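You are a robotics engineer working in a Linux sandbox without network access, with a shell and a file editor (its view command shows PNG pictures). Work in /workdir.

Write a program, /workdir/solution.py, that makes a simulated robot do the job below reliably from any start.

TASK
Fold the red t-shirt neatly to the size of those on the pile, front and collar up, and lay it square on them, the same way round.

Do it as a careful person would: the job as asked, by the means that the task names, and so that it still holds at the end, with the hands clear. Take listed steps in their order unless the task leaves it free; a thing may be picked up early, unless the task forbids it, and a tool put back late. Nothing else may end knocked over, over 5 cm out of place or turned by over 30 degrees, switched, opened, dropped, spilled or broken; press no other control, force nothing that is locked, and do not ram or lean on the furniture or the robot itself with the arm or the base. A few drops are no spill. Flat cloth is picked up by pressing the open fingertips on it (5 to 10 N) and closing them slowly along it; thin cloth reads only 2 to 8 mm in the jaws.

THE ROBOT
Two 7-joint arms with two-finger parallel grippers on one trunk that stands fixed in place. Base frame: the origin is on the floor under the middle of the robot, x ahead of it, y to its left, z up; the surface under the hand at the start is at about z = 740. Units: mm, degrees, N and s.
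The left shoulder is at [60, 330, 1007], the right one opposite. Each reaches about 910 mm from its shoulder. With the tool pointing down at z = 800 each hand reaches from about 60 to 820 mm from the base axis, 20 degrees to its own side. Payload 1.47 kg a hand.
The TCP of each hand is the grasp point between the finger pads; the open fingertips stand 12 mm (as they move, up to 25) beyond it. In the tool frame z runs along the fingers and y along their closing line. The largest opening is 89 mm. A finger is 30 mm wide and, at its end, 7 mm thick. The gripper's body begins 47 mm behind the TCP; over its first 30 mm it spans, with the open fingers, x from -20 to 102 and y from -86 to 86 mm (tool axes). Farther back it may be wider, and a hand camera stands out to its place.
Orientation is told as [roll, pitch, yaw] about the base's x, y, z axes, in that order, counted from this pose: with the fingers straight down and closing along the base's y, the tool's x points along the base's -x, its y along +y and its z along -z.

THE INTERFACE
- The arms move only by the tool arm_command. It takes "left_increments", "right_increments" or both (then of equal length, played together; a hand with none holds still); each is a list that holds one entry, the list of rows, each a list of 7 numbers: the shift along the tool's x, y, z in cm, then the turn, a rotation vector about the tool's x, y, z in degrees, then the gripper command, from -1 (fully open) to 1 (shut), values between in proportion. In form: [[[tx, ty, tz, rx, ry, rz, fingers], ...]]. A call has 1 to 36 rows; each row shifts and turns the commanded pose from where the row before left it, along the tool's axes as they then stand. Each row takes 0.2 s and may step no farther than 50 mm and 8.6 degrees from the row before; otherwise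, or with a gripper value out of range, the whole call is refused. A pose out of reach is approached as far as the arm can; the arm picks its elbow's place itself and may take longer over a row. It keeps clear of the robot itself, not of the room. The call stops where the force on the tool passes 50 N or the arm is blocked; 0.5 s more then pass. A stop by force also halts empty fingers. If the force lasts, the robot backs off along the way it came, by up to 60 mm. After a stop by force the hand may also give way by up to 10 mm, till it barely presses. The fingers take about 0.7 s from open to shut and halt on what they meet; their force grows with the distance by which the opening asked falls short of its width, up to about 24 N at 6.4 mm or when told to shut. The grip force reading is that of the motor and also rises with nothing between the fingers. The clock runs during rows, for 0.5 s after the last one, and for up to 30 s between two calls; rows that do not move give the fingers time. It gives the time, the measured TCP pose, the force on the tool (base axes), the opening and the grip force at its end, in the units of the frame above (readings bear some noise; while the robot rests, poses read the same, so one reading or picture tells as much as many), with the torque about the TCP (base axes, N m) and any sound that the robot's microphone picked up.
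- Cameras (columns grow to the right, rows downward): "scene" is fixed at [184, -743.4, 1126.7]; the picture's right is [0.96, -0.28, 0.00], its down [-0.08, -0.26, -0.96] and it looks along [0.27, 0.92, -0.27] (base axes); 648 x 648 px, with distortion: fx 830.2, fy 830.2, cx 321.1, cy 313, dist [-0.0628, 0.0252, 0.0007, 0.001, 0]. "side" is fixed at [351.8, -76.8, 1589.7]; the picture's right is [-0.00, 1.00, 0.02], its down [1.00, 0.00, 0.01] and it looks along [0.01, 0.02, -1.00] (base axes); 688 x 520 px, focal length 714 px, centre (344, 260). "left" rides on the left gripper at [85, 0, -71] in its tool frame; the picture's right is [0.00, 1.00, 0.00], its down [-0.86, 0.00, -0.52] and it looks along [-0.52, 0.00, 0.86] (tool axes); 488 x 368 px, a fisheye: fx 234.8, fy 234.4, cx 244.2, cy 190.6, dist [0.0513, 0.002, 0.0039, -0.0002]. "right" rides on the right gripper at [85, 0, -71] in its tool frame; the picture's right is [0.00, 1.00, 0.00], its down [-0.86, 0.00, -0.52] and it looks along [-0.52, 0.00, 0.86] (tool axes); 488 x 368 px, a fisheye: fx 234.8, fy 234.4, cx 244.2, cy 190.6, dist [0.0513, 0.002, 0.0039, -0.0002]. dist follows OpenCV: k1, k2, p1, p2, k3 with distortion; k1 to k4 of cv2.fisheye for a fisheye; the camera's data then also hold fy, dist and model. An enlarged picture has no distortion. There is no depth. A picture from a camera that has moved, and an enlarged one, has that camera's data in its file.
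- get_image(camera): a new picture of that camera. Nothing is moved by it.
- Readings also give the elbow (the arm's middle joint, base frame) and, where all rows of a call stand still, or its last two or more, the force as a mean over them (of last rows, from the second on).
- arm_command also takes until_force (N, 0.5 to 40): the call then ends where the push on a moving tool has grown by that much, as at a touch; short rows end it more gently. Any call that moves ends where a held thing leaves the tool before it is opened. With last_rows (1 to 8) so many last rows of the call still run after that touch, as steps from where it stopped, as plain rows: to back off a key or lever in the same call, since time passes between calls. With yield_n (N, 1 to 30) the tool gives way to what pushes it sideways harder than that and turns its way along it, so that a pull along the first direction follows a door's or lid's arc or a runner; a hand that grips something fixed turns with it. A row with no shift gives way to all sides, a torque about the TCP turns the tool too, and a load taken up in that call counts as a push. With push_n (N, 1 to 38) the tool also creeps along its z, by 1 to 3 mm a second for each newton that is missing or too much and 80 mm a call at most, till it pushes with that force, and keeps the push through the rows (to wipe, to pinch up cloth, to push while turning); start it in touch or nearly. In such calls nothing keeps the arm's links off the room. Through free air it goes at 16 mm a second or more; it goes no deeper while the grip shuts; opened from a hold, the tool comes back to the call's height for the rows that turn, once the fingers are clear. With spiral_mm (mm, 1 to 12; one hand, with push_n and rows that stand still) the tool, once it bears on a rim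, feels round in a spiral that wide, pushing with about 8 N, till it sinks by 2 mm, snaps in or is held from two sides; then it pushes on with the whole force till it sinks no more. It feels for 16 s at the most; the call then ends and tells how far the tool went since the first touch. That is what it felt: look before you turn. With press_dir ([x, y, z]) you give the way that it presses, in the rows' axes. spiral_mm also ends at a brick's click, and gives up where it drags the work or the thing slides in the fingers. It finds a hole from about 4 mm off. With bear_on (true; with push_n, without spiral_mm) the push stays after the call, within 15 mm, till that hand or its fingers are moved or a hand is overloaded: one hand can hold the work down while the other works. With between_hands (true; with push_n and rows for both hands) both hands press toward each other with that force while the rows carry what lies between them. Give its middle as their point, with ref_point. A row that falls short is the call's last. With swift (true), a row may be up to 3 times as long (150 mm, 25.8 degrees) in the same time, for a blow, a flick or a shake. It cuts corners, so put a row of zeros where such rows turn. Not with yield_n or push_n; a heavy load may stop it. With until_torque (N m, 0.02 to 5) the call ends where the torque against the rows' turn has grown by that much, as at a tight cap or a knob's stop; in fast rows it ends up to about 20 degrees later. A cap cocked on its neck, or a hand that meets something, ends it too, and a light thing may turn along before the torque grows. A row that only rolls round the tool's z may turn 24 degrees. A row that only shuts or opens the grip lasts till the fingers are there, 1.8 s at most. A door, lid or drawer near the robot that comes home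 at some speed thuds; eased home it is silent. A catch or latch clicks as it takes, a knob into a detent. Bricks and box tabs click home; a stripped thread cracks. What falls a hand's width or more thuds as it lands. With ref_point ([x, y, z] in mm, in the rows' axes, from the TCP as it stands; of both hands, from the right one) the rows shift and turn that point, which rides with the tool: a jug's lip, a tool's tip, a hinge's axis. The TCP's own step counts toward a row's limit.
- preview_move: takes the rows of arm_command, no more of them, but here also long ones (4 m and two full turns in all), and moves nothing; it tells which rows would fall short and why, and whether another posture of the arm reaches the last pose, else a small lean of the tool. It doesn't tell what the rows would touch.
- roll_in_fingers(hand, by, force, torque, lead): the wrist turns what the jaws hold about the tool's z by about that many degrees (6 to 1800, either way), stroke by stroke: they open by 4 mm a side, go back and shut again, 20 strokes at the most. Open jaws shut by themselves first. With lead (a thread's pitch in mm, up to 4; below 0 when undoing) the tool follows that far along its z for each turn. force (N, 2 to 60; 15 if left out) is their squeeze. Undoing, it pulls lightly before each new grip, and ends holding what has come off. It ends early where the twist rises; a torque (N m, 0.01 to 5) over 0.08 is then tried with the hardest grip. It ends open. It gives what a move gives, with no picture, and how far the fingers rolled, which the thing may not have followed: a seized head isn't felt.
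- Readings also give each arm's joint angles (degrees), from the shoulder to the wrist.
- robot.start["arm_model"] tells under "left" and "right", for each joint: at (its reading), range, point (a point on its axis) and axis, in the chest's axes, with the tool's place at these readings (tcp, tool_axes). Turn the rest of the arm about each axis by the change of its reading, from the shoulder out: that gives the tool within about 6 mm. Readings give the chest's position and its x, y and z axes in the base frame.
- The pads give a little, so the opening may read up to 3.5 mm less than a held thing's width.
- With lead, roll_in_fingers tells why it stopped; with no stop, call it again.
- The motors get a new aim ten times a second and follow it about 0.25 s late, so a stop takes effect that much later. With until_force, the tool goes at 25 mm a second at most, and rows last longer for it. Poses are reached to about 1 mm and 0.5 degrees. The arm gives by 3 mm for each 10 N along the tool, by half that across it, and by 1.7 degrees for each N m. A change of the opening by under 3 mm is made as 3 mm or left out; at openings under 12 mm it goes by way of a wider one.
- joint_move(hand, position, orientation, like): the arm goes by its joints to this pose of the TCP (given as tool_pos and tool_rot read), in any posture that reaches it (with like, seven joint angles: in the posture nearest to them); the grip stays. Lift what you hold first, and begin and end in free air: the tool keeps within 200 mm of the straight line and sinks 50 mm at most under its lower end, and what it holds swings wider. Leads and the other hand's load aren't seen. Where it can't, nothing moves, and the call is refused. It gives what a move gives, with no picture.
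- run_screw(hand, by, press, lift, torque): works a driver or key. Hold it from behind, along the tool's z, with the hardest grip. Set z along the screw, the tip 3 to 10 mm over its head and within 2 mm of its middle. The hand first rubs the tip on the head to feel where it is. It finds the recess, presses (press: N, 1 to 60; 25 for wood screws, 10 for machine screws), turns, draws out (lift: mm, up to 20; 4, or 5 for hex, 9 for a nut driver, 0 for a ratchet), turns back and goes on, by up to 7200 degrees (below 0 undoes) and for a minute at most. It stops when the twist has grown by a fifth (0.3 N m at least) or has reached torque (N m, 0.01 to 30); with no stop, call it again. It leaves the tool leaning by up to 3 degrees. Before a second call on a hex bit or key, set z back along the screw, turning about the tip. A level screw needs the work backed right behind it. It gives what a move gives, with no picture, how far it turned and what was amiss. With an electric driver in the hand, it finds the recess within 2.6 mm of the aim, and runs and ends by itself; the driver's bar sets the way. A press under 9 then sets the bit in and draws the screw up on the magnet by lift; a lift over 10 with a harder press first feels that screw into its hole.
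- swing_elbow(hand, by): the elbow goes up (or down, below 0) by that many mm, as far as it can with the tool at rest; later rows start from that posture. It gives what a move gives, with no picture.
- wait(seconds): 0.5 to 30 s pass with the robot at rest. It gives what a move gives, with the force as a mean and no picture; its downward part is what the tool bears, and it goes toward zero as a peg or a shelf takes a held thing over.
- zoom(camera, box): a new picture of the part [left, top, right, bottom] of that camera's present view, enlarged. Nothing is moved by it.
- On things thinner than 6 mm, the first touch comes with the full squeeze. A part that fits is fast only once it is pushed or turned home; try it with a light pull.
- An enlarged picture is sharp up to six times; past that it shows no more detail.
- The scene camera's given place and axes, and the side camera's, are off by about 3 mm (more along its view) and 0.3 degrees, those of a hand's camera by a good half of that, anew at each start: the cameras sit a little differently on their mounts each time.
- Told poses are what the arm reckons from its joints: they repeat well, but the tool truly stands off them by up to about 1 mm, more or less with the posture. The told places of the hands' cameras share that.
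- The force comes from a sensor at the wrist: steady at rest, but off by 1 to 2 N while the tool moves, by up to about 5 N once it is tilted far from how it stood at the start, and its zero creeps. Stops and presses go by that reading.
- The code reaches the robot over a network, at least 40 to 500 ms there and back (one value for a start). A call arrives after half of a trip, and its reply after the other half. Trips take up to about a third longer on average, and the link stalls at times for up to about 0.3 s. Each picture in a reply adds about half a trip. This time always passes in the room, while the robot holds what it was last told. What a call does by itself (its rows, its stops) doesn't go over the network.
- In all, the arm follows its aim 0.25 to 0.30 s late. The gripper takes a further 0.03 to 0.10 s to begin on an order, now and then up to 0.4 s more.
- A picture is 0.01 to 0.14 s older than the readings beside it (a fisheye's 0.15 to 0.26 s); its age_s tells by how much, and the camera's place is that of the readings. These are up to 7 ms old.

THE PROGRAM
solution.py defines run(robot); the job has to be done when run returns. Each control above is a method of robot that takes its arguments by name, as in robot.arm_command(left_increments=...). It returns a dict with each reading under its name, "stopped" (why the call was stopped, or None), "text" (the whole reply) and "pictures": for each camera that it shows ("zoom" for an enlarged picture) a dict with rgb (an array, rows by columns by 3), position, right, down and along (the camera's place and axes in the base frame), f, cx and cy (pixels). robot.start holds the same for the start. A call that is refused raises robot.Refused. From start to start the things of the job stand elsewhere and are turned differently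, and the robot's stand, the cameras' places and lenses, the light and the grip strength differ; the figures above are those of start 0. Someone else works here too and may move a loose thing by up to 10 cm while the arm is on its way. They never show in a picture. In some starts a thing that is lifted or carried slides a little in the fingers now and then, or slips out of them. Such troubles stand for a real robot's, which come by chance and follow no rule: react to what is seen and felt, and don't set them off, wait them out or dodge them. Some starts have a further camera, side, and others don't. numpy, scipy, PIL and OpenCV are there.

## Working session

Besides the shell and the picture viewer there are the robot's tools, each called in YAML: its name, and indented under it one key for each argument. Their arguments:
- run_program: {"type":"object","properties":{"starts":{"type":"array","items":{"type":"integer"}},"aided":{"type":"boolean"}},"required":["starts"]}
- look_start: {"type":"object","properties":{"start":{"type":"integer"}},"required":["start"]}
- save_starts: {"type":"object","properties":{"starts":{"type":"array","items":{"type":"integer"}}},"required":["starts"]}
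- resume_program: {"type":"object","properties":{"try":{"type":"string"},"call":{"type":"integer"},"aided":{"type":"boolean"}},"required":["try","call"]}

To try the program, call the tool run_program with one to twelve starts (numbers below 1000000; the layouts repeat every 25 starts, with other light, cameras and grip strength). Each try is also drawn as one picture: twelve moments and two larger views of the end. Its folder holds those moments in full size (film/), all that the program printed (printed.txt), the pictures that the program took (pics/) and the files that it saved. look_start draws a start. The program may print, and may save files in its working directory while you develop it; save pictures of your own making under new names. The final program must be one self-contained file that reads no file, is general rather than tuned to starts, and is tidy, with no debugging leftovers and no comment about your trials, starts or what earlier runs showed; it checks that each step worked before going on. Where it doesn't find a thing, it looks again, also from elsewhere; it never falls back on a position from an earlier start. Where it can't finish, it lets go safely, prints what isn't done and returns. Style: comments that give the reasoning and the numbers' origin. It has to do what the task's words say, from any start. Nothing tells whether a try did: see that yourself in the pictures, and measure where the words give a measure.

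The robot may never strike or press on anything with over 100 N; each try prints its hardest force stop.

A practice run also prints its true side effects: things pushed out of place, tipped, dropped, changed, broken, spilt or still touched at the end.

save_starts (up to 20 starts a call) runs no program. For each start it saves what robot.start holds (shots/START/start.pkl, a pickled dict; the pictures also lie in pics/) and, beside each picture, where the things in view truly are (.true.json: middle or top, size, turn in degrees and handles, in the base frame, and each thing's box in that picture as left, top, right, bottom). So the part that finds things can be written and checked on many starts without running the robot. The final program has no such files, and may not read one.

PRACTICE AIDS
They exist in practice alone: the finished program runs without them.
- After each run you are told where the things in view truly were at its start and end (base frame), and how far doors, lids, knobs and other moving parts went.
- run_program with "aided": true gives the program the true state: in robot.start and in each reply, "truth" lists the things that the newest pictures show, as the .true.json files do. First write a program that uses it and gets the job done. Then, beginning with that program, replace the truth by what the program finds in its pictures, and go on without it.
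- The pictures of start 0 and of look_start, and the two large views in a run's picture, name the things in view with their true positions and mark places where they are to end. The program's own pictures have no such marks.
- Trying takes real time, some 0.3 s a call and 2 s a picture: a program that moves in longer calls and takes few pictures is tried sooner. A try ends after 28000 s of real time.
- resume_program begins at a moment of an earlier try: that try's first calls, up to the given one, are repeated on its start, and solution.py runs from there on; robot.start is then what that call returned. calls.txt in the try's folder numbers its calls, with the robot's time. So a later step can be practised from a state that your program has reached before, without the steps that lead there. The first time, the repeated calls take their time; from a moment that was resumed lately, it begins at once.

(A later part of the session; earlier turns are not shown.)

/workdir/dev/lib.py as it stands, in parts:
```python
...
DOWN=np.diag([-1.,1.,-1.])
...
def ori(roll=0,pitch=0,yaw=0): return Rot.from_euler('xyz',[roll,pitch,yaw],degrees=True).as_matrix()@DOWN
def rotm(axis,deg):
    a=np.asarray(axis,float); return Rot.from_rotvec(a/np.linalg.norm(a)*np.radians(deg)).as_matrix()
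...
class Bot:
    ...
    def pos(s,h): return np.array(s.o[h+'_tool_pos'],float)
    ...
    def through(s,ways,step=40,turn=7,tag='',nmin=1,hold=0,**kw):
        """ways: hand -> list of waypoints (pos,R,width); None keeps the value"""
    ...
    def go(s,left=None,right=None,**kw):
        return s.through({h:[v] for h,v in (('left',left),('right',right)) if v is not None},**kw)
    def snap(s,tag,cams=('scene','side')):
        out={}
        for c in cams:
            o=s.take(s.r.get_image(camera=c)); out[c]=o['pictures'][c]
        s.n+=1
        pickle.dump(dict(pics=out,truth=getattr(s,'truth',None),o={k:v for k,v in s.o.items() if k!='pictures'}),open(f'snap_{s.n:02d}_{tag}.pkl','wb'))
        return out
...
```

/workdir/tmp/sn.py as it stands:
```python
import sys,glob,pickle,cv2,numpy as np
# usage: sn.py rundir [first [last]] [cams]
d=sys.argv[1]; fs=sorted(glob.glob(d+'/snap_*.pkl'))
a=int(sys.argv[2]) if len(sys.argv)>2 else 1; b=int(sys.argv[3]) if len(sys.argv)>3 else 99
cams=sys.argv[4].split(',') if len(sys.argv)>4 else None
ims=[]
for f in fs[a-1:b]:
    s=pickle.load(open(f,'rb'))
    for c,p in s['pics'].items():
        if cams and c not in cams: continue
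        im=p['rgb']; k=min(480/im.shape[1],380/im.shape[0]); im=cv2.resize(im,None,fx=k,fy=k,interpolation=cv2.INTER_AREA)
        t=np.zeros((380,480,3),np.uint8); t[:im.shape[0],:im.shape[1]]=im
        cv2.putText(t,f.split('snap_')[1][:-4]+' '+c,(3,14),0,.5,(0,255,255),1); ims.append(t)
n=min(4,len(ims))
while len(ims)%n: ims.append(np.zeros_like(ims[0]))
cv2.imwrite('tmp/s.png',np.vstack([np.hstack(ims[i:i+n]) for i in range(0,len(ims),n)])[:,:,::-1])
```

View /workdir/tmp/s.png

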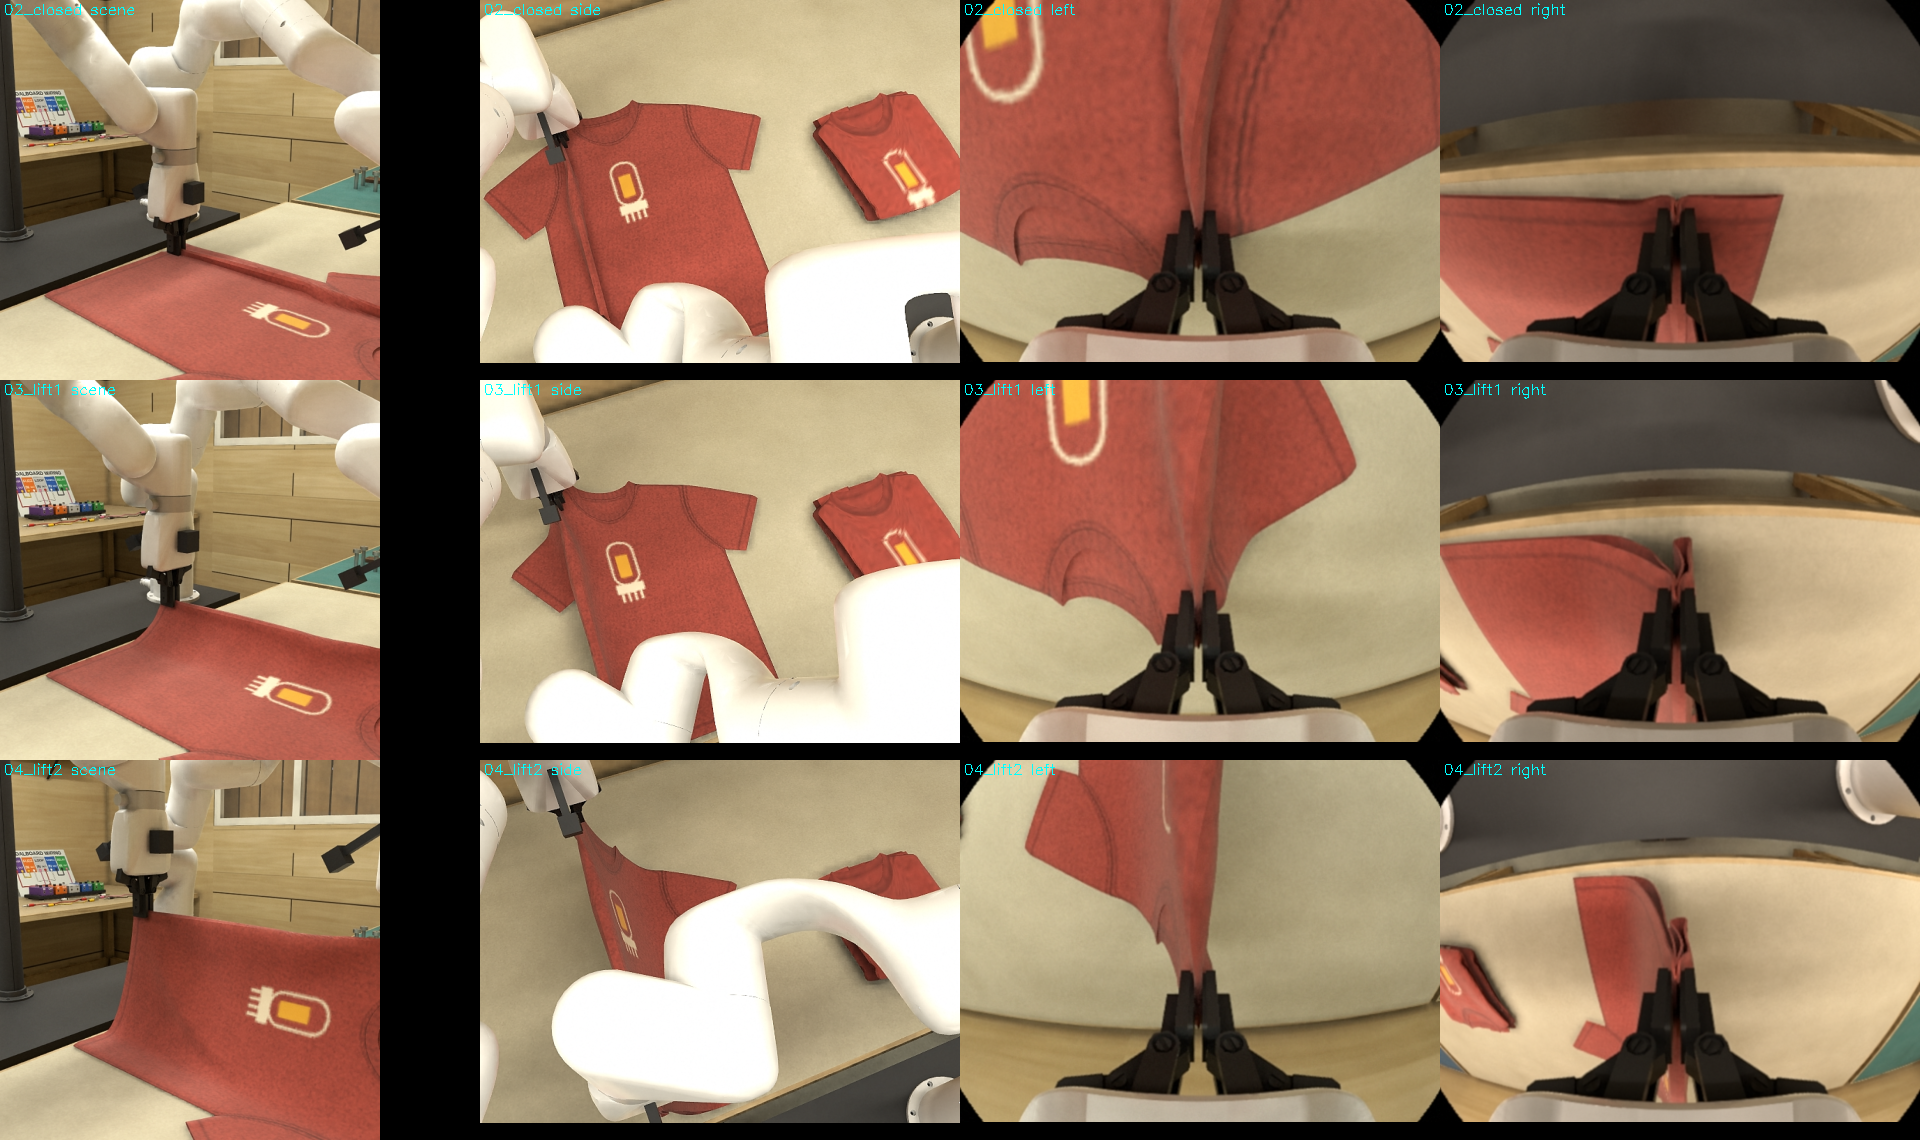

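```bash
cd /workdir && cat > dev/kin.py <<'E'
import pickle,numpy as np,json,glob
from scipy.spatial.transform import Rotation as Rot
from scipy.optimize import least_squares
S=pickle.load(open('/workdir/shots/0/start.pkl','rb')); M=S['arm_model']
def fk(h,q,all=False):
    m=M[h]; R=np.eye(3); t=np.zeros(3); pts=[]
    for a,p,q0,qi in zip(m['axis'],m['point'],m['at'],q):
        pts.append(R@np.array(p)+t+[0,0,1007])
        r=Rot.from_rotvec(np.array(a)*np.radians(qi-q0)).as_matrix(); p=np.array(p)
        t=t+R@(p-r@p); R=R@r
    P=R@np.array(m['tcp'])+t+[0,0,1007]; Q=R@np.array(m['tool_axes']).T
    return (P,Q,pts) if all else (P,Q)
def ik(h,P,Q,q0=None):
    m=M[h]; lo,hi=np.array(m['range']).T; q0=np.array(m['at'] if q0 is None else q0)
    def f(q):
        p,R=fk(h,q); return np.r_[p-P,300*Rot.from_matrix(R@Q.T).as_rotvec(),0.003*(q-q0)]
    r=least_squares(f,np.clip(q0,lo+4,hi-4),bounds=(lo+3,hi-3)); return r.x,np.linalg.norm(r.fun[:6])
def layouts():
    out=[]
    for i in range(25):
        d={}
        for f in glob.glob(f'/workdir/shots/{i}/pics/*.true.json'):
            for t in json.load(open(f))['things']:
                t=dict(t); t.pop('box',None); d[json.dumps(t)]=t
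        v=list(d.values())
        out.append(([t for t in v if t['name']=='red t-shirt'][0],sorted([t for t in v if t['name']!='red t-shirt'],key=lambda t:-t['centre'][2])))
    return out
if __name__=='__main__':
    print(fk('left',[28.2, 46.0, -12.6, 85.1, 11.8, 49.9, -170.1]), fk('right',[104.9, 29.8, -35.3, 120.0, 27.9, 38.0, -127.2]))
    for i,(s,p) in enumerate(layouts()):
        c=np.array(p[0]['centre'][:2]); a=np.radians(p[0]['yaw']+90); u=np.array([np.cos(a),np.sin(a)]); v=np.array([-u[1],u[0]])
        print(i,[int(np.linalg.norm(c+k*u+107*v-[60,330])) for k in (122,60,0,-60,-122)])
E
python3 dev/kin.py
cat > dev/e2.py <<'E'
def pinch(b,tag):
    for h in H:
        p=b.pos(h); p[2]-=30
        b.through({h:[(p,None,None)]},step=4,until_force=3,tag='touch '+h)
    b.go(left=(None,None,0),right=(None,None,0),nmin=5,hold=1,push_n=7,tag='close')
def run(robot):
    b=Bot(robot)
    hem=np.array([204.5,35.5,0]); yaw=-1.8; u=np.array([np.cos(np.radians(yaw)),np.sin(np.radians(yaw)),0]); v=np.array([-u[1],u[0],0])
    def P(a,c,z): p=hem+a*u+c*v; p[2]=z; return p
    R=ori(yaw=yaw)
    way=[(35,925),(60,880),(110,825),(160,785),(190,770)]
    b.through({'left':[(P(452,c,z),R,0) for c,z in way],'right':[(P(20,c,z),R,0) for c,z in way]},step=20,tag='lay')
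    b.snap('laid',('scene','side','left','right'))
    b.go(left=(None,None,25),right=(None,None,25),nmin=3,hold=1,tag='open')
    b.snap('open',('scene','left','right'))
    b.go(left=(P(452,200,830),R,25),right=(P(20,200,830),R,25),step=20,tag='up')
    b.go(left=(P(330,250,1050),R,40),right=(P(200,-150,1050),R,40),tag='away')
    b.snap('look',('scene','side','left','right'))
    print(b.truth)
E
cat dev/lib.py dev/e2.py > solution.py
```

```text
(array([660.07763319, 128.83602607, 766.35542793]), array([[-0.99945832,  0.03254241,  0.00511077],
       [ 0.03253789,  0.99947264, -0.00122588],
       [-0.00515055, -0.00105802, -0.99998843]])) (array([230.09862276, 143.92743633, 767.1498873 ]), array([[-9.99374704e-01,  3.53625883e-02,  5.46695635e-04],
       [ 3.53650421e-02,  9.99359910e-01,  5.42597609e-03],
       [-3.54469142e-04,  5.44221579e-03, -9.99985255e-01]]))
0 [925, 884, 847, 812, 780]
1 [725, 692, 664, 641, 622]
2 [791, 759, 731, 707, 686]
3 [798, 751, 708, 667, 628]
4 [747, 720, 698, 681, 669]
5 [766, 725, 689, 656, 625]
6 [836, 799, 766, 737, 711]
7 [735, 703, 676, 654, 635]
8 [750, 727, 708, 694, 686]
9 [795, 760, 729, 702, 679]
10 [937, 885, 836, 789, 743]
11 [846, 828, 814, 804, 799]
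12 [785, 735, 689, 645, 603]
13 [886, 858, 833, 813, 795]
14 [770, 743, 721, 703, 690]
15 [760, 750, 745, 746, 751]
16 [692, 660, 634, 612, 594]
17 [631, 622, 619, 621, 630]
18 [845, 796, 749, 705, 662]
19 [667, 635, 608, 586, 569]
20 [742, 693, 647, 604, 562]
21 [805, 758, 715, 674, 635]
22 [828, 794, 764, 738, 715]
23 [769, 742, 720, 703, 690]
24 [851, 815, 783, 755, 730]
```

resume_program:
  try: "003_start2"
  call: 20
  aided: true

```text
start 2: the program ran to its end; ended at 44 s after 15 calls; force stops 0; side effects: none; picture: runs/004_start2/film.png
truly, at the start (base frame, mm): red t-shirt middle [464.0, 27.0, 742.0], its own corners (two of the hem, then the upper outer ends) [[210.0, 218.0, 742.0], [199.0, -147.0, 743.0], [582.0, -252.0, 743.0], [600.0, 297.0, 743.0]], the middle of its top edge [688.0, 20.0, 742.0], 100% lying open; folded red t-shirt middle [404.0, -424.0, 771.0], turned -88.0 degrees; folded red t-shirt middle [413.0, -420.0, 750.0], turned -91.0 degrees
truly, at the end (base frame, mm): red t-shirt middle [468.0, 95.0, 744.0], its own corners (two of the hem, then the upper outer ends) [[211.0, 178.0, 742.0], [204.0, -48.0, 742.0], [588.0, -154.0, 742.0], [582.0, 95.0, 741.0]], the middle of its top edge [691.0, 118.0, 742.0], 81% lying open; folded red t-shirt middle [404.0, -424.0, 771.0], turned -88.0 degrees; folded red t-shirt middle [413.0, -420.0, 750.0], turned -91.0 degrees
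[lay] t=31.4 real=37 stop=None
     left [661.5, 210.6, 770.9] [0.0, 0.0, -1.7] F [0.1, -0.1, 1.1] w 3.6 27.9 q [12.5, 41.3, -1.5, 91.4, 1.3, 47.4, -171.3]
     right [231.0, 224.8, 771.1] [-0.1, -0.3, -1.7] F [0.2, -1.1, 1.2] w 4.0 9.7 q [101.9, 41.6, -33.8, 99.7, 29.4, 47.9, -123.8]
[open] t=35.5 real=85 stop=None
     left [661.7, 210.4, 770.5] [0.1, 0.1, -1.7] F [-0.1, 0.1, 0.5] w 24.8 0.1 q [12.5, 41.4, -1.5, 91.1, 1.3, 47.6, -171.2]
     right [230.6, 225.1, 770.7] [-0.1, -0.3, -1.6] F [0.2, 0.0, 0.7] w 25.1 0.0 q [101.9, 41.6, -33.8, 99.8, 29.4, 47.7, -123.8]
[up] t=39.1 real=121 stop=None
     left [662.7, 221.6, 829.2] [0.0, 0.1, -1.7] F [0.0, 0.0, 0.1] w 24.8 0.0 q [-27.7, 49.1, 52.2, 87.8, -41.6, 64.1, -148.0]
     right [231.6, 234.0, 829.8] [0.3, 0.0, -2.2] F [0.2, -0.4, -0.3] w 25.1 0.1 q [102.3, 36.8, -35.6, 96.6, 25.4, 54.6, -120.6]
[away] t=42.2 real=126 stop=None
     left [542.0, 275.3, 1050.8] [0.0, -0.1, -2.0] F [0.0, -0.1, 0.0] w 39.3 0.0 q [-74.8, 16.3, 90.8, 101.5, -16.6, 79.1, -162.7]
     right [400.6, -120.2, 1049.8] [-0.1, 0.2, -1.7] F [0.1, -0.4, 0.1] w 39.9 0.1 q [94.4, -27.1, -51.0, 118.2, -20.9, 80.5, -127.9]
[{'name': 'red t-shirt', 'centre': [468.0, 95.0, 744.0], 'corners': [[204.0, -48.0, 742.0], [588.0, -154.0, 742.0], [677.0, 223.0, 745.0], [215.0, 237.0, 751.0]], 'top_z': 761.0, 'own_corners': [[211.0, 178.0, 742.0], [204.0, -48.0, 742.0], [588.0, -154.0, 742.0], [582.0, 95.0, 741.0]], 'lies_open': 0.81, 'neck': [691.0, 118.0, 742.0]}, {'name': 'folded red t-shirt', 'centre': [404.0, -424.0, 771.0], 'size': [215.0, 244.0, 21.0], 'yaw': -88.0, 'tilt': 0, 'foot_top_z': [761.0, 781.0]}, {'name': 'folded red t-shirt', 'centre': [413.0, -420.0, 750.0], 'size': [215.0, 244.0, 21.0], 'yaw': -91.0, 'tilt': 0, 'foot_top_z': [738.0, 762.0]}]
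```

```bash
cd /workdir; python3 tmp/sn.py runs/004_start2
```

```text
(no output)
```

View /workdir/tmp/s.png

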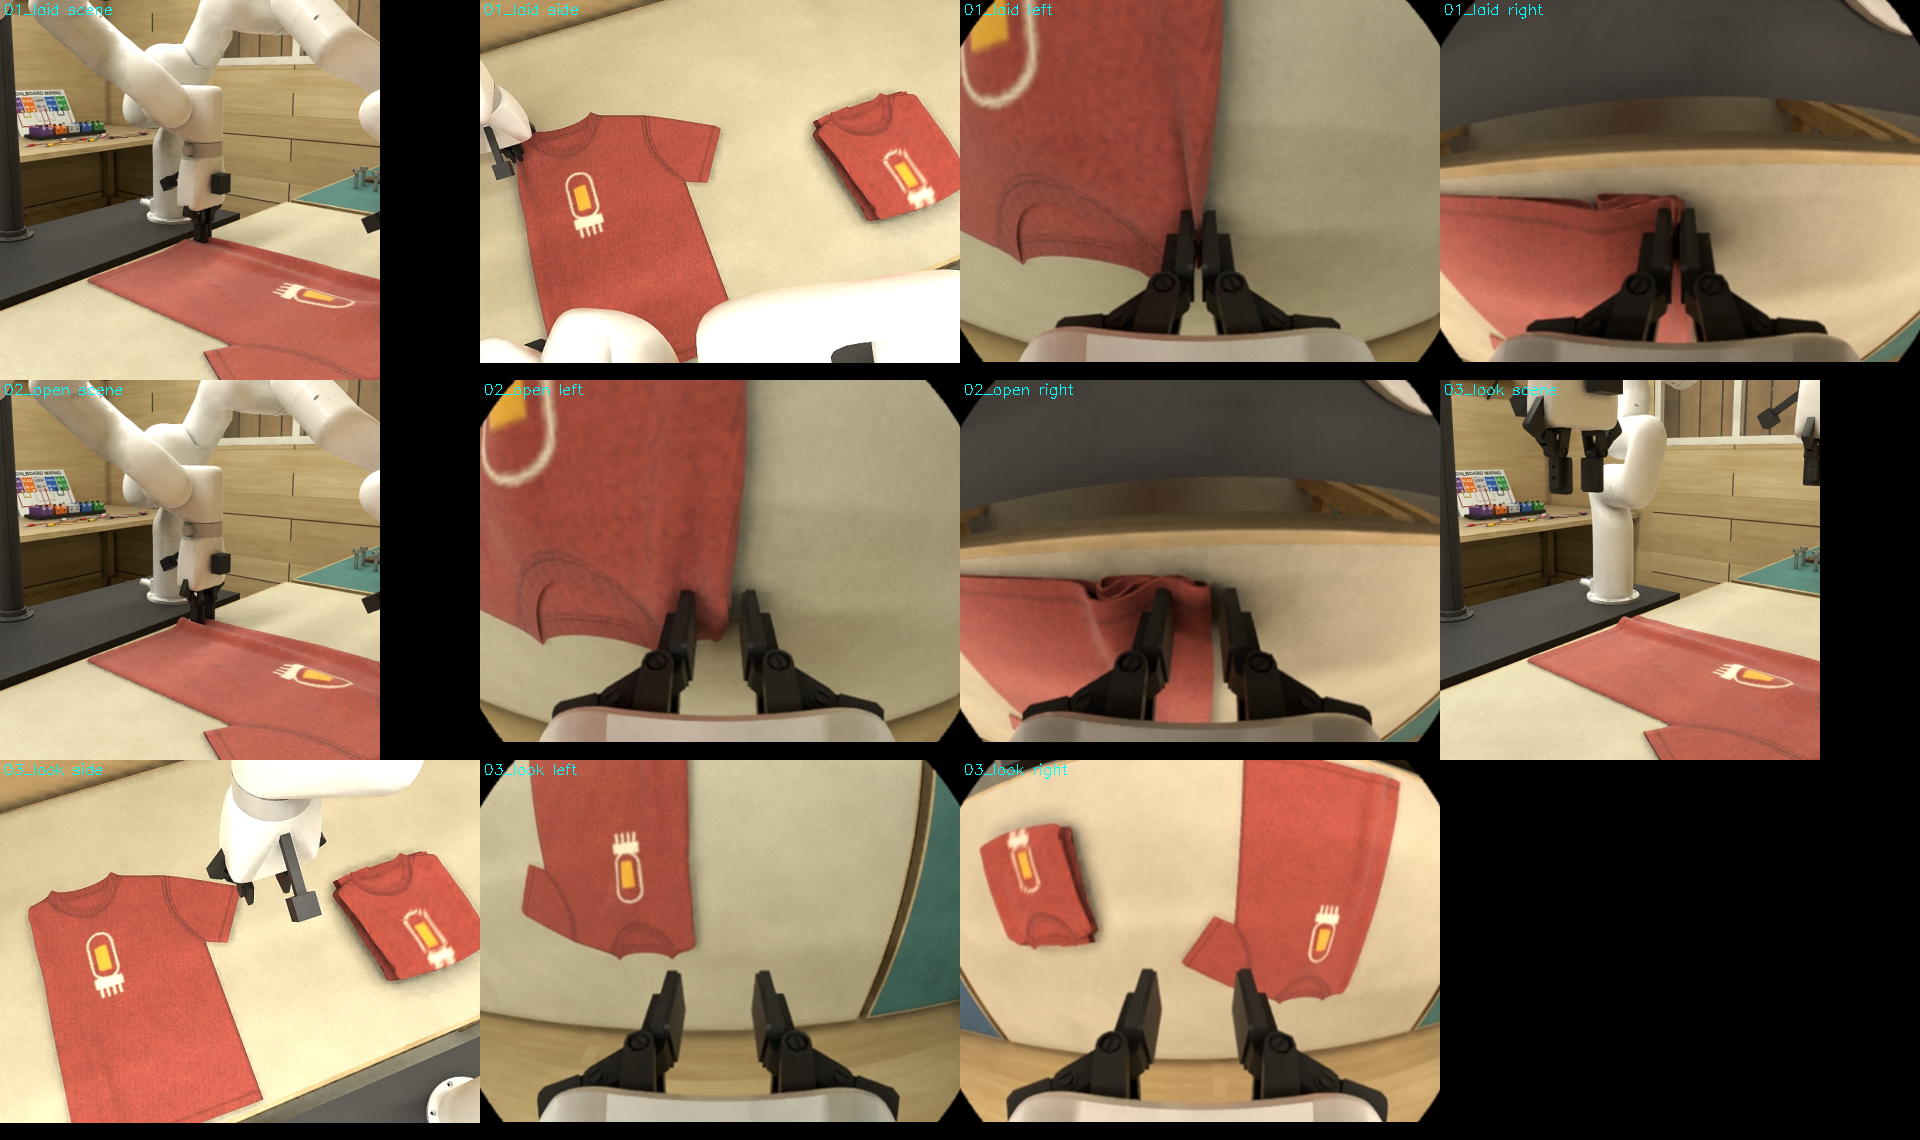

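```bash
cd /workdir && cat runs/004_start2/calls.txt | tail -18 && cat > dev/e3.py <<'E'
def pinch(b,tag):
    for h in H:
        p=b.pos(h); p[2]-=30
        b.through({h:[(p,None,None)]},step=4,until_force=3,tag='touch '+h)
    b.go(left=(None,None,0),right=(None,None,0),nmin=4,hold=0,push_n=7,tag='close')
def run(robot):
    b=Bot(robot)
    hem=np.array([208.,134,0]); yaw=-1.9; u=np.array([np.cos(np.radians(yaw)),np.sin(np.radians(yaw)),0]); v=np.array([-u[1],u[0],0])
    def P(a,c,z): p=hem+a*u+c*v; p[2]=z; return p
    R=ori(yaw=yaw)
    b.through({'left':[(P(450,-109,900),R,40),(P(450,-109,778),R,40)],'right':[(P(22,-109,900),R,40),(P(22,-109,778),R,40)]},hold=2,tag='over')
    pinch(b,'')
    b.snap('closed',('scene','side','left','right'))
    way=[(-95,30),(-50,75),(0,120),(50,160)]
    b.through({'left':[(P(452,c,766+z),R,0) for c,z in way],'right':[(P(20,c,766+z),R,0) for c,z in way]},step=25,tag='lift')
    b.snap('top',('scene','side','left','right'))
    way=[(35,135),(-5,105),(-50,65),(-85,25),(-100,5)]
    b.through({'left':[(P(452,c,766+z),R,0) for c,z in way],'right':[(P(20,c,766+z),R,0) for c,z in way]},step=20,tag='lay')
    b.snap('laid',('right',))
    b.go(left=(None,None,25),right=(None,None,25),nmin=2,hold=1,tag='open')
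    b.through({'left':[(P(452,-110,830),R,25),(P(330,150,1050),R,40)],'right':[(P(20,-110,830),R,25),(P(200,-150,1050),R,40)]},tag='away')
    b.snap('look',('scene','side','left','right'))
    print(b.truth)
E
cat dev/lib.py dev/e3.py > solution.py
```

```text
18 24.8 s get_image
19 25.1 s get_image
20 27.6 s arm_command
21 31.4 s arm_command
22 31.7 s get_image
23 32.0 s get_image
24 32.4 s get_image
25 32.8 s get_image
26 35.5 s arm_command
27 35.7 s get_image
28 36.1 s get_image
29 36.5 s get_image
30 39.1 s arm_command
31 42.2 s arm_command
32 42.5 s get_image
33 42.9 s get_image
34 43.2 s get_image
35 43.6 s get_image
```

resume_program:
  try: "004_start2"
  call: 35
  aided: true

```text
start 2: the program ran to its end; ended at 75 s after 21 calls; force stops 0; side effects: none; picture: runs/005_start2/film.png
truly, at the start (base frame, mm): red t-shirt middle [464.0, 27.0, 742.0], its own corners (two of the hem, then the upper outer ends) [[210.0, 218.0, 742.0], [199.0, -147.0, 743.0], [582.0, -252.0, 743.0], [600.0, 297.0, 743.0]], the middle of its top edge [688.0, 20.0, 742.0], 100% lying open; folded red t-shirt middle [404.0, -424.0, 771.0], turned -88.0 degrees; folded red t-shirt middle [413.0, -420.0, 750.0], turned -91.0 degrees
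truly, at the end (base frame, mm): red t-shirt middle [468.0, 118.0, 747.0], its own corners (two of the hem, then the upper outer ends) [[211.0, 179.0, 742.0], [215.0, 65.0, 742.0], [593.0, 138.0, 745.0], [580.0, 87.0, 741.0]], the middle of its top edge [687.0, 111.0, 751.0], 55% lying open
   left [656.2, 9.6, 766.9] [0.0, 0.0, -1.9] F [0.1, 0.0, 1.4] w 39.3 0.6 q [2.2, 65.5, 47.2, 65.0, -46.2, 67.3, -133.6]
     right [226.3, 24.8, 778.0] [0.2, 0.1, -1.7] F [-0.1, -0.5, -0.3] w 39.9 0.0 q [108.8, 9.6, -42.3, 145.0, 13.9, 28.5, -123.7]
[touch right] t=51.2 real=38 stop=stopped in row 5 (right hand): the force on the tool changed by as much as was asked; the commanded pose now lies on the row's line, as far along as the tool got
     left [655.3, 10.5, 766.9] [-0.1, 0.0, -1.9] F [0.3, -0.4, 1.3] w 39.3 0.1 q [2.0, 65.3, 47.2, 65.4, -46.2, 67.2, -133.5]
     right [226.1, 25.4, 767.3] [0.2, 0.1, -1.7] F [0.3, -0.3, 1.0] w 39.9 0.1 q [107.1, 11.9, -40.0, 144.9, 17.4, 26.9, -126.2]
[close] t=58.8 real=123 stop=None
     left [656.4, 9.3, 766.9] [-0.1, -0.3, -1.7] F [-1.2, 0.9, 7.3] w 3.6 9.7 q [2.2, 65.3, 47.0, 65.3, -46.3, 66.9, -133.3]
     right [226.7, 26.1, 767.3] [0.3, 0.4, -1.6] F [-0.2, -0.7, 7.2] w 3.6 28.2 q [106.4, 12.0, -39.5, 144.6, 17.9, 27.1, -126.9]
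[lift] t=63.2 real=187 stop=None
     left [661.7, 169.8, 921.4] [-0.2, 0.4, -1.9] F [-0.2, -0.3, 0.1] w 3.6 9.8 q [-21.1, 45.0, 54.9, 77.8, -36.2, 75.9, -147.5]
     right [228.7, 182.5, 922.3] [-0.2, -0.2, -2.2] F [0.6, -0.4, -0.7] w 3.6 28.3 q [106.6, 19.5, -39.1, 104.4, 13.6, 61.1, -115.3]
[lay] t=68.3 real=254 stop=None
     left [656.9, 20.4, 771.8] [0.2, -0.4, -2.2] F [-0.3, -0.1, 2.3] w 4.0 10.3 q [0.9, 63.4, 46.3, 67.6, -45.4, 66.2, -134.3]
     right [225.2, 33.9, 771.9] [-0.1, -0.3, -1.8] F [0.6, -0.3, 0.7] w 3.6 27.6 q [105.8, 11.9, -38.4, 143.4, 15.2, 28.1, -123.6]
[open] t=70.4 real=285 stop=None
     left [656.1, 20.3, 770.5] [0.3, -0.3, -2.3] F [-0.1, -0.4, 0.7] w 24.8 0.0 q [1.0, 63.5, 46.2, 67.6, -45.4, 66.2, -134.3]
     right [225.4, 33.6, 772.0] [-0.1, -0.3, -1.7] F [0.3, -1.0, -0.2] w 24.4 0.0 q [105.8, 11.8, -38.4, 143.4, 15.0, 28.1, -123.6]
[away] t=73.8 real=299 stop=None
     left [542.7, 273.2, 1050.3] [-0.2, 0.1, -1.8] F [0.2, -0.1, 0.0] w 39.9 0.0 q [-73.6, 15.7, 89.4, 101.2, -15.8, 79.1, -163.0]
     right [404.1, -23.3, 1049.3] [0.3, 0.4, -1.9] F [-0.2, -0.4, -0.3] w 38.3 0.1 q [103.3, -7.2, -58.4, 107.3, -5.8, 76.6, -131.7]
[{'name': 'red t-shirt', 'centre': [468.0, 118.0, 747.0], 'corners': [[210.0, 18.0, 749.0], [670.0, 11.0, 744.0], [678.0, 211.0, 750.0], [213.0, 230.0, 746.0]], 'top_z': 771.0, 'own_corners': [[211.0, 179.0, 742.0], [215.0, 65.0, 742.0], [593.0, 138.0, 745.0], [580.0, 87.0, 741.0]], 'lies_open': 0.55, 'neck': [687.0, 111.0, 751.0]}]
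```

```bash
cd /workdir; python3 tmp/sn.py runs/005_start2 2 4
```

```text
(no output)
```

View /workdir/tmp/s.png

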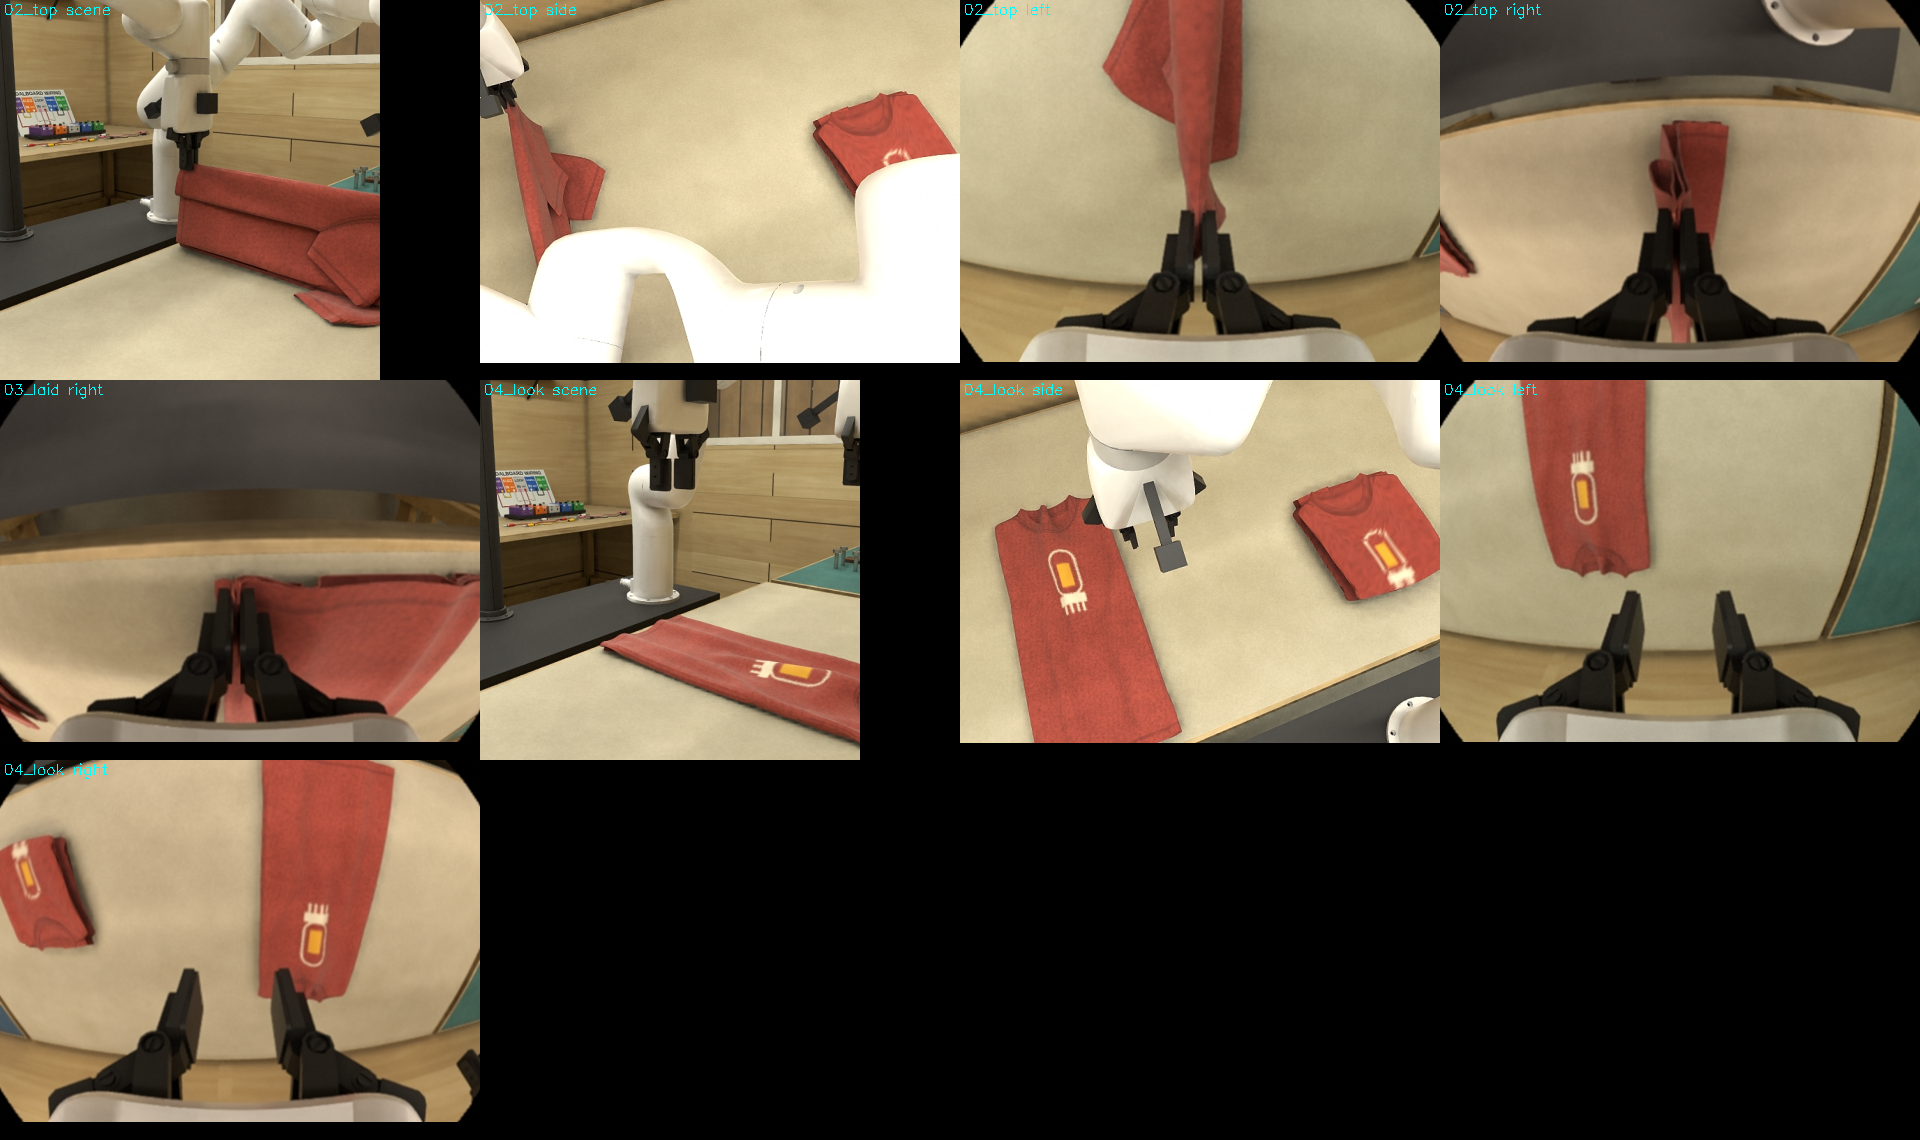

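```bash
cd /workdir && tail -2 runs/005_start2/calls.txt && cat > dev/e4.py <<'E'
SG={'left':1,'right':-1}
def hold(h,mid,yaw,half,t,p):
    s=SG[h]; R=rotm([0,0,1],yaw)@rotm([0,1,0],-p)@rotm([1,0,0],-s*t)@rotm([0,0,1],90*s)@DOWN
    c=np.array(mid,float)+rotm([0,0,1],yaw)@[0,s*half,0]
    return c-R@[-15,0,24],R
def run(robot):
    b=Bot(robot)
    yaw=-1.6; t=40; half=85
    def W(mid,w,p=0,yaw=yaw,half=half): return {h:(*hold(h,mid,yaw,half,t,p),w) for h in H}
    def thr(ws,**kw): return b.through({h:[w[h] for w in ws] for h in H},**kw)
    m=[450,117]
    thr([W([*m,900],50,half=130),W([*m,790],50),W([*m,758],50)],hold=2,tag='over')
    b.snap('over',('scene','left','right'))
    for h in H:
        p=b.pos(h); p[2]-=30
        b.through({h:[(p,None,None)]},step=4,until_force=3,tag='touch '+h)
    b.go(left=(None,None,0),right=(None,None,0),nmin=4,hold=0,push_n=7,press_dir=[-np.sin(np.radians(t)),0,np.cos(np.radians(t))],tag='close')
    b.snap('closed',('scene','left','right'))
    thr([W([*m,1030],0,half=half+1)],step=30,tag='lift')
    b.snap('lift',('scene','side','left','right')); print(b.truth)
    thr([W([*m,1030],0,45,half=half+1)],hold=3,tag='p45')
    b.snap('p45',('scene','side','left','right')); print(b.truth)
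E
cat dev/lib.py dev/e4.py > solution.py
```

```text
55 74.8 s get_image
56 75.1 s get_image
```

resume_program:
  try: "005_start2"
  call: 56
  aided: true

```text
start 2: the program ran to its end; ended at 102 s after 20 calls; force stops 0; side effects: shop tee is still touched; picture: runs/006_start2/film.png
truly, at the start (base frame, mm): red t-shirt middle [464.0, 27.0, 742.0], its own corners (two of the hem, then the upper outer ends) [[210.0, 218.0, 742.0], [199.0, -147.0, 743.0], [582.0, -252.0, 743.0], [600.0, 297.0, 743.0]], the middle of its top edge [688.0, 20.0, 742.0], 100% lying open; folded red t-shirt middle [404.0, -424.0, 771.0], turned -88.0 degrees; folded red t-shirt middle [413.0, -420.0, 750.0], turned -91.0 degrees
truly, at the end (base frame, mm): red t-shirt middle [457.0, 117.0, 928.0], its own corners (two of the hem, then the upper outer ends) [[454.0, 203.0, 804.0], [446.0, 17.0, 804.0], [465.0, 114.0, 868.0], [455.0, 131.0, 866.0]], the middle of its top edge [492.0, 108.0, 814.0], 12% lying open
, 127.2, 97.6, 53.3, -127.5]
[touch left] t=83.1 real=31 stop=stopped in row 6 (left hand): the force on the tool changed by as much as was asked; the commanded pose now lies on the row's line, as far along as the tool got
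     left [452.9, 205.8, 771.6] [-0.1, 39.9, 88.7] F [0.1, 0.4, 1.9] w 48.8 0.3 q [-60.9, 31.9, 61.7, 142.4, 27.7, 26.7, -119.2]
     right [447.9, 26.7, 785.0] [0.2, 39.9, -91.4] F [0.1, -0.3, -0.1] w 50.2 0.0 q [83.8, 34.0, -52.8, 127.2, 97.5, 53.2, -127.5]
[touch right] t=85.0 real=48 stop=stopped in row 6 (right hand): the force on the tool changed by as much as was asked; the commanded pose now lies on the row's line, as far along as the tool got
     left [452.5, 205.8, 771.9] [-0.1, 39.9, 88.7] F [0.3, 0.0, 1.4] w 48.8 0.2 q [-61.1, 31.8, 61.9, 142.5, 27.7, 26.8, -119.3]
     right [448.0, 26.9, 771.5] [0.2, 40.0, -91.4] F [0.7, -0.2, 1.6] w 50.5 0.3 q [82.2, 35.9, -51.0, 126.7, 99.6, 53.6, -129.2]
[close] t=92.4 real=135 stop=None
     left [453.4, 205.4, 772.1] [-0.4, 39.7, 88.2] F [1.5, -0.4, 6.0] w 6.9 14.6 q [-60.8, 31.8, 61.8, 142.3, 27.3, 26.7, -119.2]
     right [449.2, 27.2, 772.2] [0.1, 40.3, -91.5] F [-0.4, -0.6, 7.6] w 7.3 11.9 q [81.7, 35.8, -50.7, 126.5, 99.6, 53.8, -129.3]
[lift] t=96.3 real=183 stop=None
     left [452.6, 208.5, 1055.6] [0.3, 40.1, 89.0] F [0.4, 0.0, 0.0] w 6.9 15.1 q [-121.0, 28.0, 127.5, 127.1, 19.6, 66.2, -89.4]
     right [446.1, 28.5, 1054.5] [0.5, 39.7, -91.4] F [0.1, -0.7, -0.8] w 7.3 11.3 q [95.5, -14.7, -58.0, 122.6, 26.9, 42.7, -69.2]
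[{'name': 'red t-shirt', 'centre': [450.0, 119.0, 925.0], 'corners': [[409.0, 2.0, 812.0], [486.0, -7.0, 835.0], [488.0, 228.0, 827.0], [414.0, 240.0, 818.0]], 'top_z': 1044.0, 'own_corners': [[443.0, 210.0, 804.0], [432.0, 17.0, 803.0], [465.0, 114.0, 863.0], [445.0, 121.0, 870.0]], 'lies_open': 0.11, 'neck': [481.0, 111.0, 806.0]}]
[p45] t=100.6 real=227 stop=None
     left [432.8, 207.0, 1050.1] [-52.7, 27.1, 57.4] F [0.1, 0.1, -0.3] w 6.3 13.7 q [-132.0, 56.3, 139.0, 162.7, 9.5, 18.8, -109.4]
     right [427.1, 27.9, 1050.0] [52.2, 27.3, -60.9] F [0.3, -0.5, -0.6] w 6.9 9.9 q [62.8, -18.1, -19.7, 150.9, -3.2, -10.5, -61.2]
[{'name': 'red t-shirt', 'centre': [457.0, 117.0, 928.0], 'corners': [[421.0, 232.0, 815.0], [424.0, 3.0, 809.0], [502.0, -10.0, 846.0], [505.0, 230.0, 842.0]], 'top_z': 1044.0, 'own_corners': [[454.0, 203.0, 804.0], [446.0, 17.0, 804.0], [465.0, 114.0, 868.0], [455.0, 131.0, 866.0]], 'lies_open': 0.12, 'neck': [492.0, 108.0, 814.0]}]
```

```bash
cd /workdir; python3 tmp/sn.py runs/006_start2 2 4; head -12 runs/006_start2/printed.txt | cut -c1-200; tail -22 runs/006_start2/calls.txt
```

```text
[over] t=80.0 real=11 stop=None
     left [452.5, 206.7, 785.3] [-0.1, 39.9, 88.7] F [0.1, 0.3, 0.2] w 48.8 0.0 q [-63.6, 29.4, 64.5, 142.7, 28.9, 29.1, -119.0]
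     right [447.9, 26.7, 784.7] [0.2, 39.9, -91.4] F [0.1, -0.5, -0.3] w 50.2 0.0 q [83.8, 34.0, -52.8, 127.2, 97.6, 53.3, -127.5]
[touch left] t=83.1 real=31 stop=stopped in row 6 (left hand): the force on the tool changed by as much as was asked; the commanded pose now lies on the row's line, as far along as the tool got
     left [452.9, 205.8, 771.6] [-0.1, 39.9, 88.7] F [0.1, 0.4, 1.9] w 48.8 0.3 q [-60.9, 31.9, 61.7, 142.4, 27.7, 26.7, -119.2]
     right [447.9, 26.7, 785.0] [0.2, 39.9, -91.4] F [0.1, -0.3, -0.1] w 50.2 0.0 q [83.8, 34.0, -52.8, 127.2, 97.5, 53.2, -127.5]
[touch right] t=85.0 real=48 stop=stopped in row 6 (right hand): the force on the tool changed by as much as was asked; the commanded pose now lies on the row's line, as far along as the tool got
     left [452.5, 205.8, 771.9] [-0.1, 39.9, 88.7] F [0.3, 0.0, 1.4] w 48.8 0.2 q [-61.1, 31.8, 61.9, 142.5, 27.7, 26.8, -119.3]
     right [448.0, 26.9, 771.5] [0.2, 40.0, -91.4] F [0.7, -0.2, 1.6] w 50.5 0.3 q [82.2, 35.9, -51.0, 126.7, 99.6, 53.6, -129.2]
[close] t=92.4 real=135 stop=None
     left [453.4, 205.4, 772.1] [-0.4, 39.7, 88.2] F [1.5, -0.4, 6.0] w 6.9 14.6 q [-60.8, 31.8, 61.8, 142.3, 27.3, 26.7, -119.2]
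     right [449.2, 27.2, 772.2] [0.1, 40.3, -91.5] F [-0.4, -0.6, 7.6] w 7.3 11.9 q [81.7, 35.8, -50.7, 126.5, 99.6, 53.8, -129.3]
55 74.8 s get_image
56 75.1 s get_image
57 80.0 s arm_command
58 80.3 s get_image
59 80.7 s get_image
60 81.0 s get_image
61 83.1 s arm_command
62 85.0 s arm_command
63 92.4 s arm_command
64 92.6 s get_image
65 93.0 s get_image
66 93.4 s get_image
67 96.3 s arm_command
68 96.6 s get_image
69 96.9 s get_image
70 97.3 s get_image
71 97.7 s get_image
72 100.6 s arm_command
73 100.8 s get_image
74 101.2 s get_image
75 101.6 s get_image
76 102.0 s get_image
```

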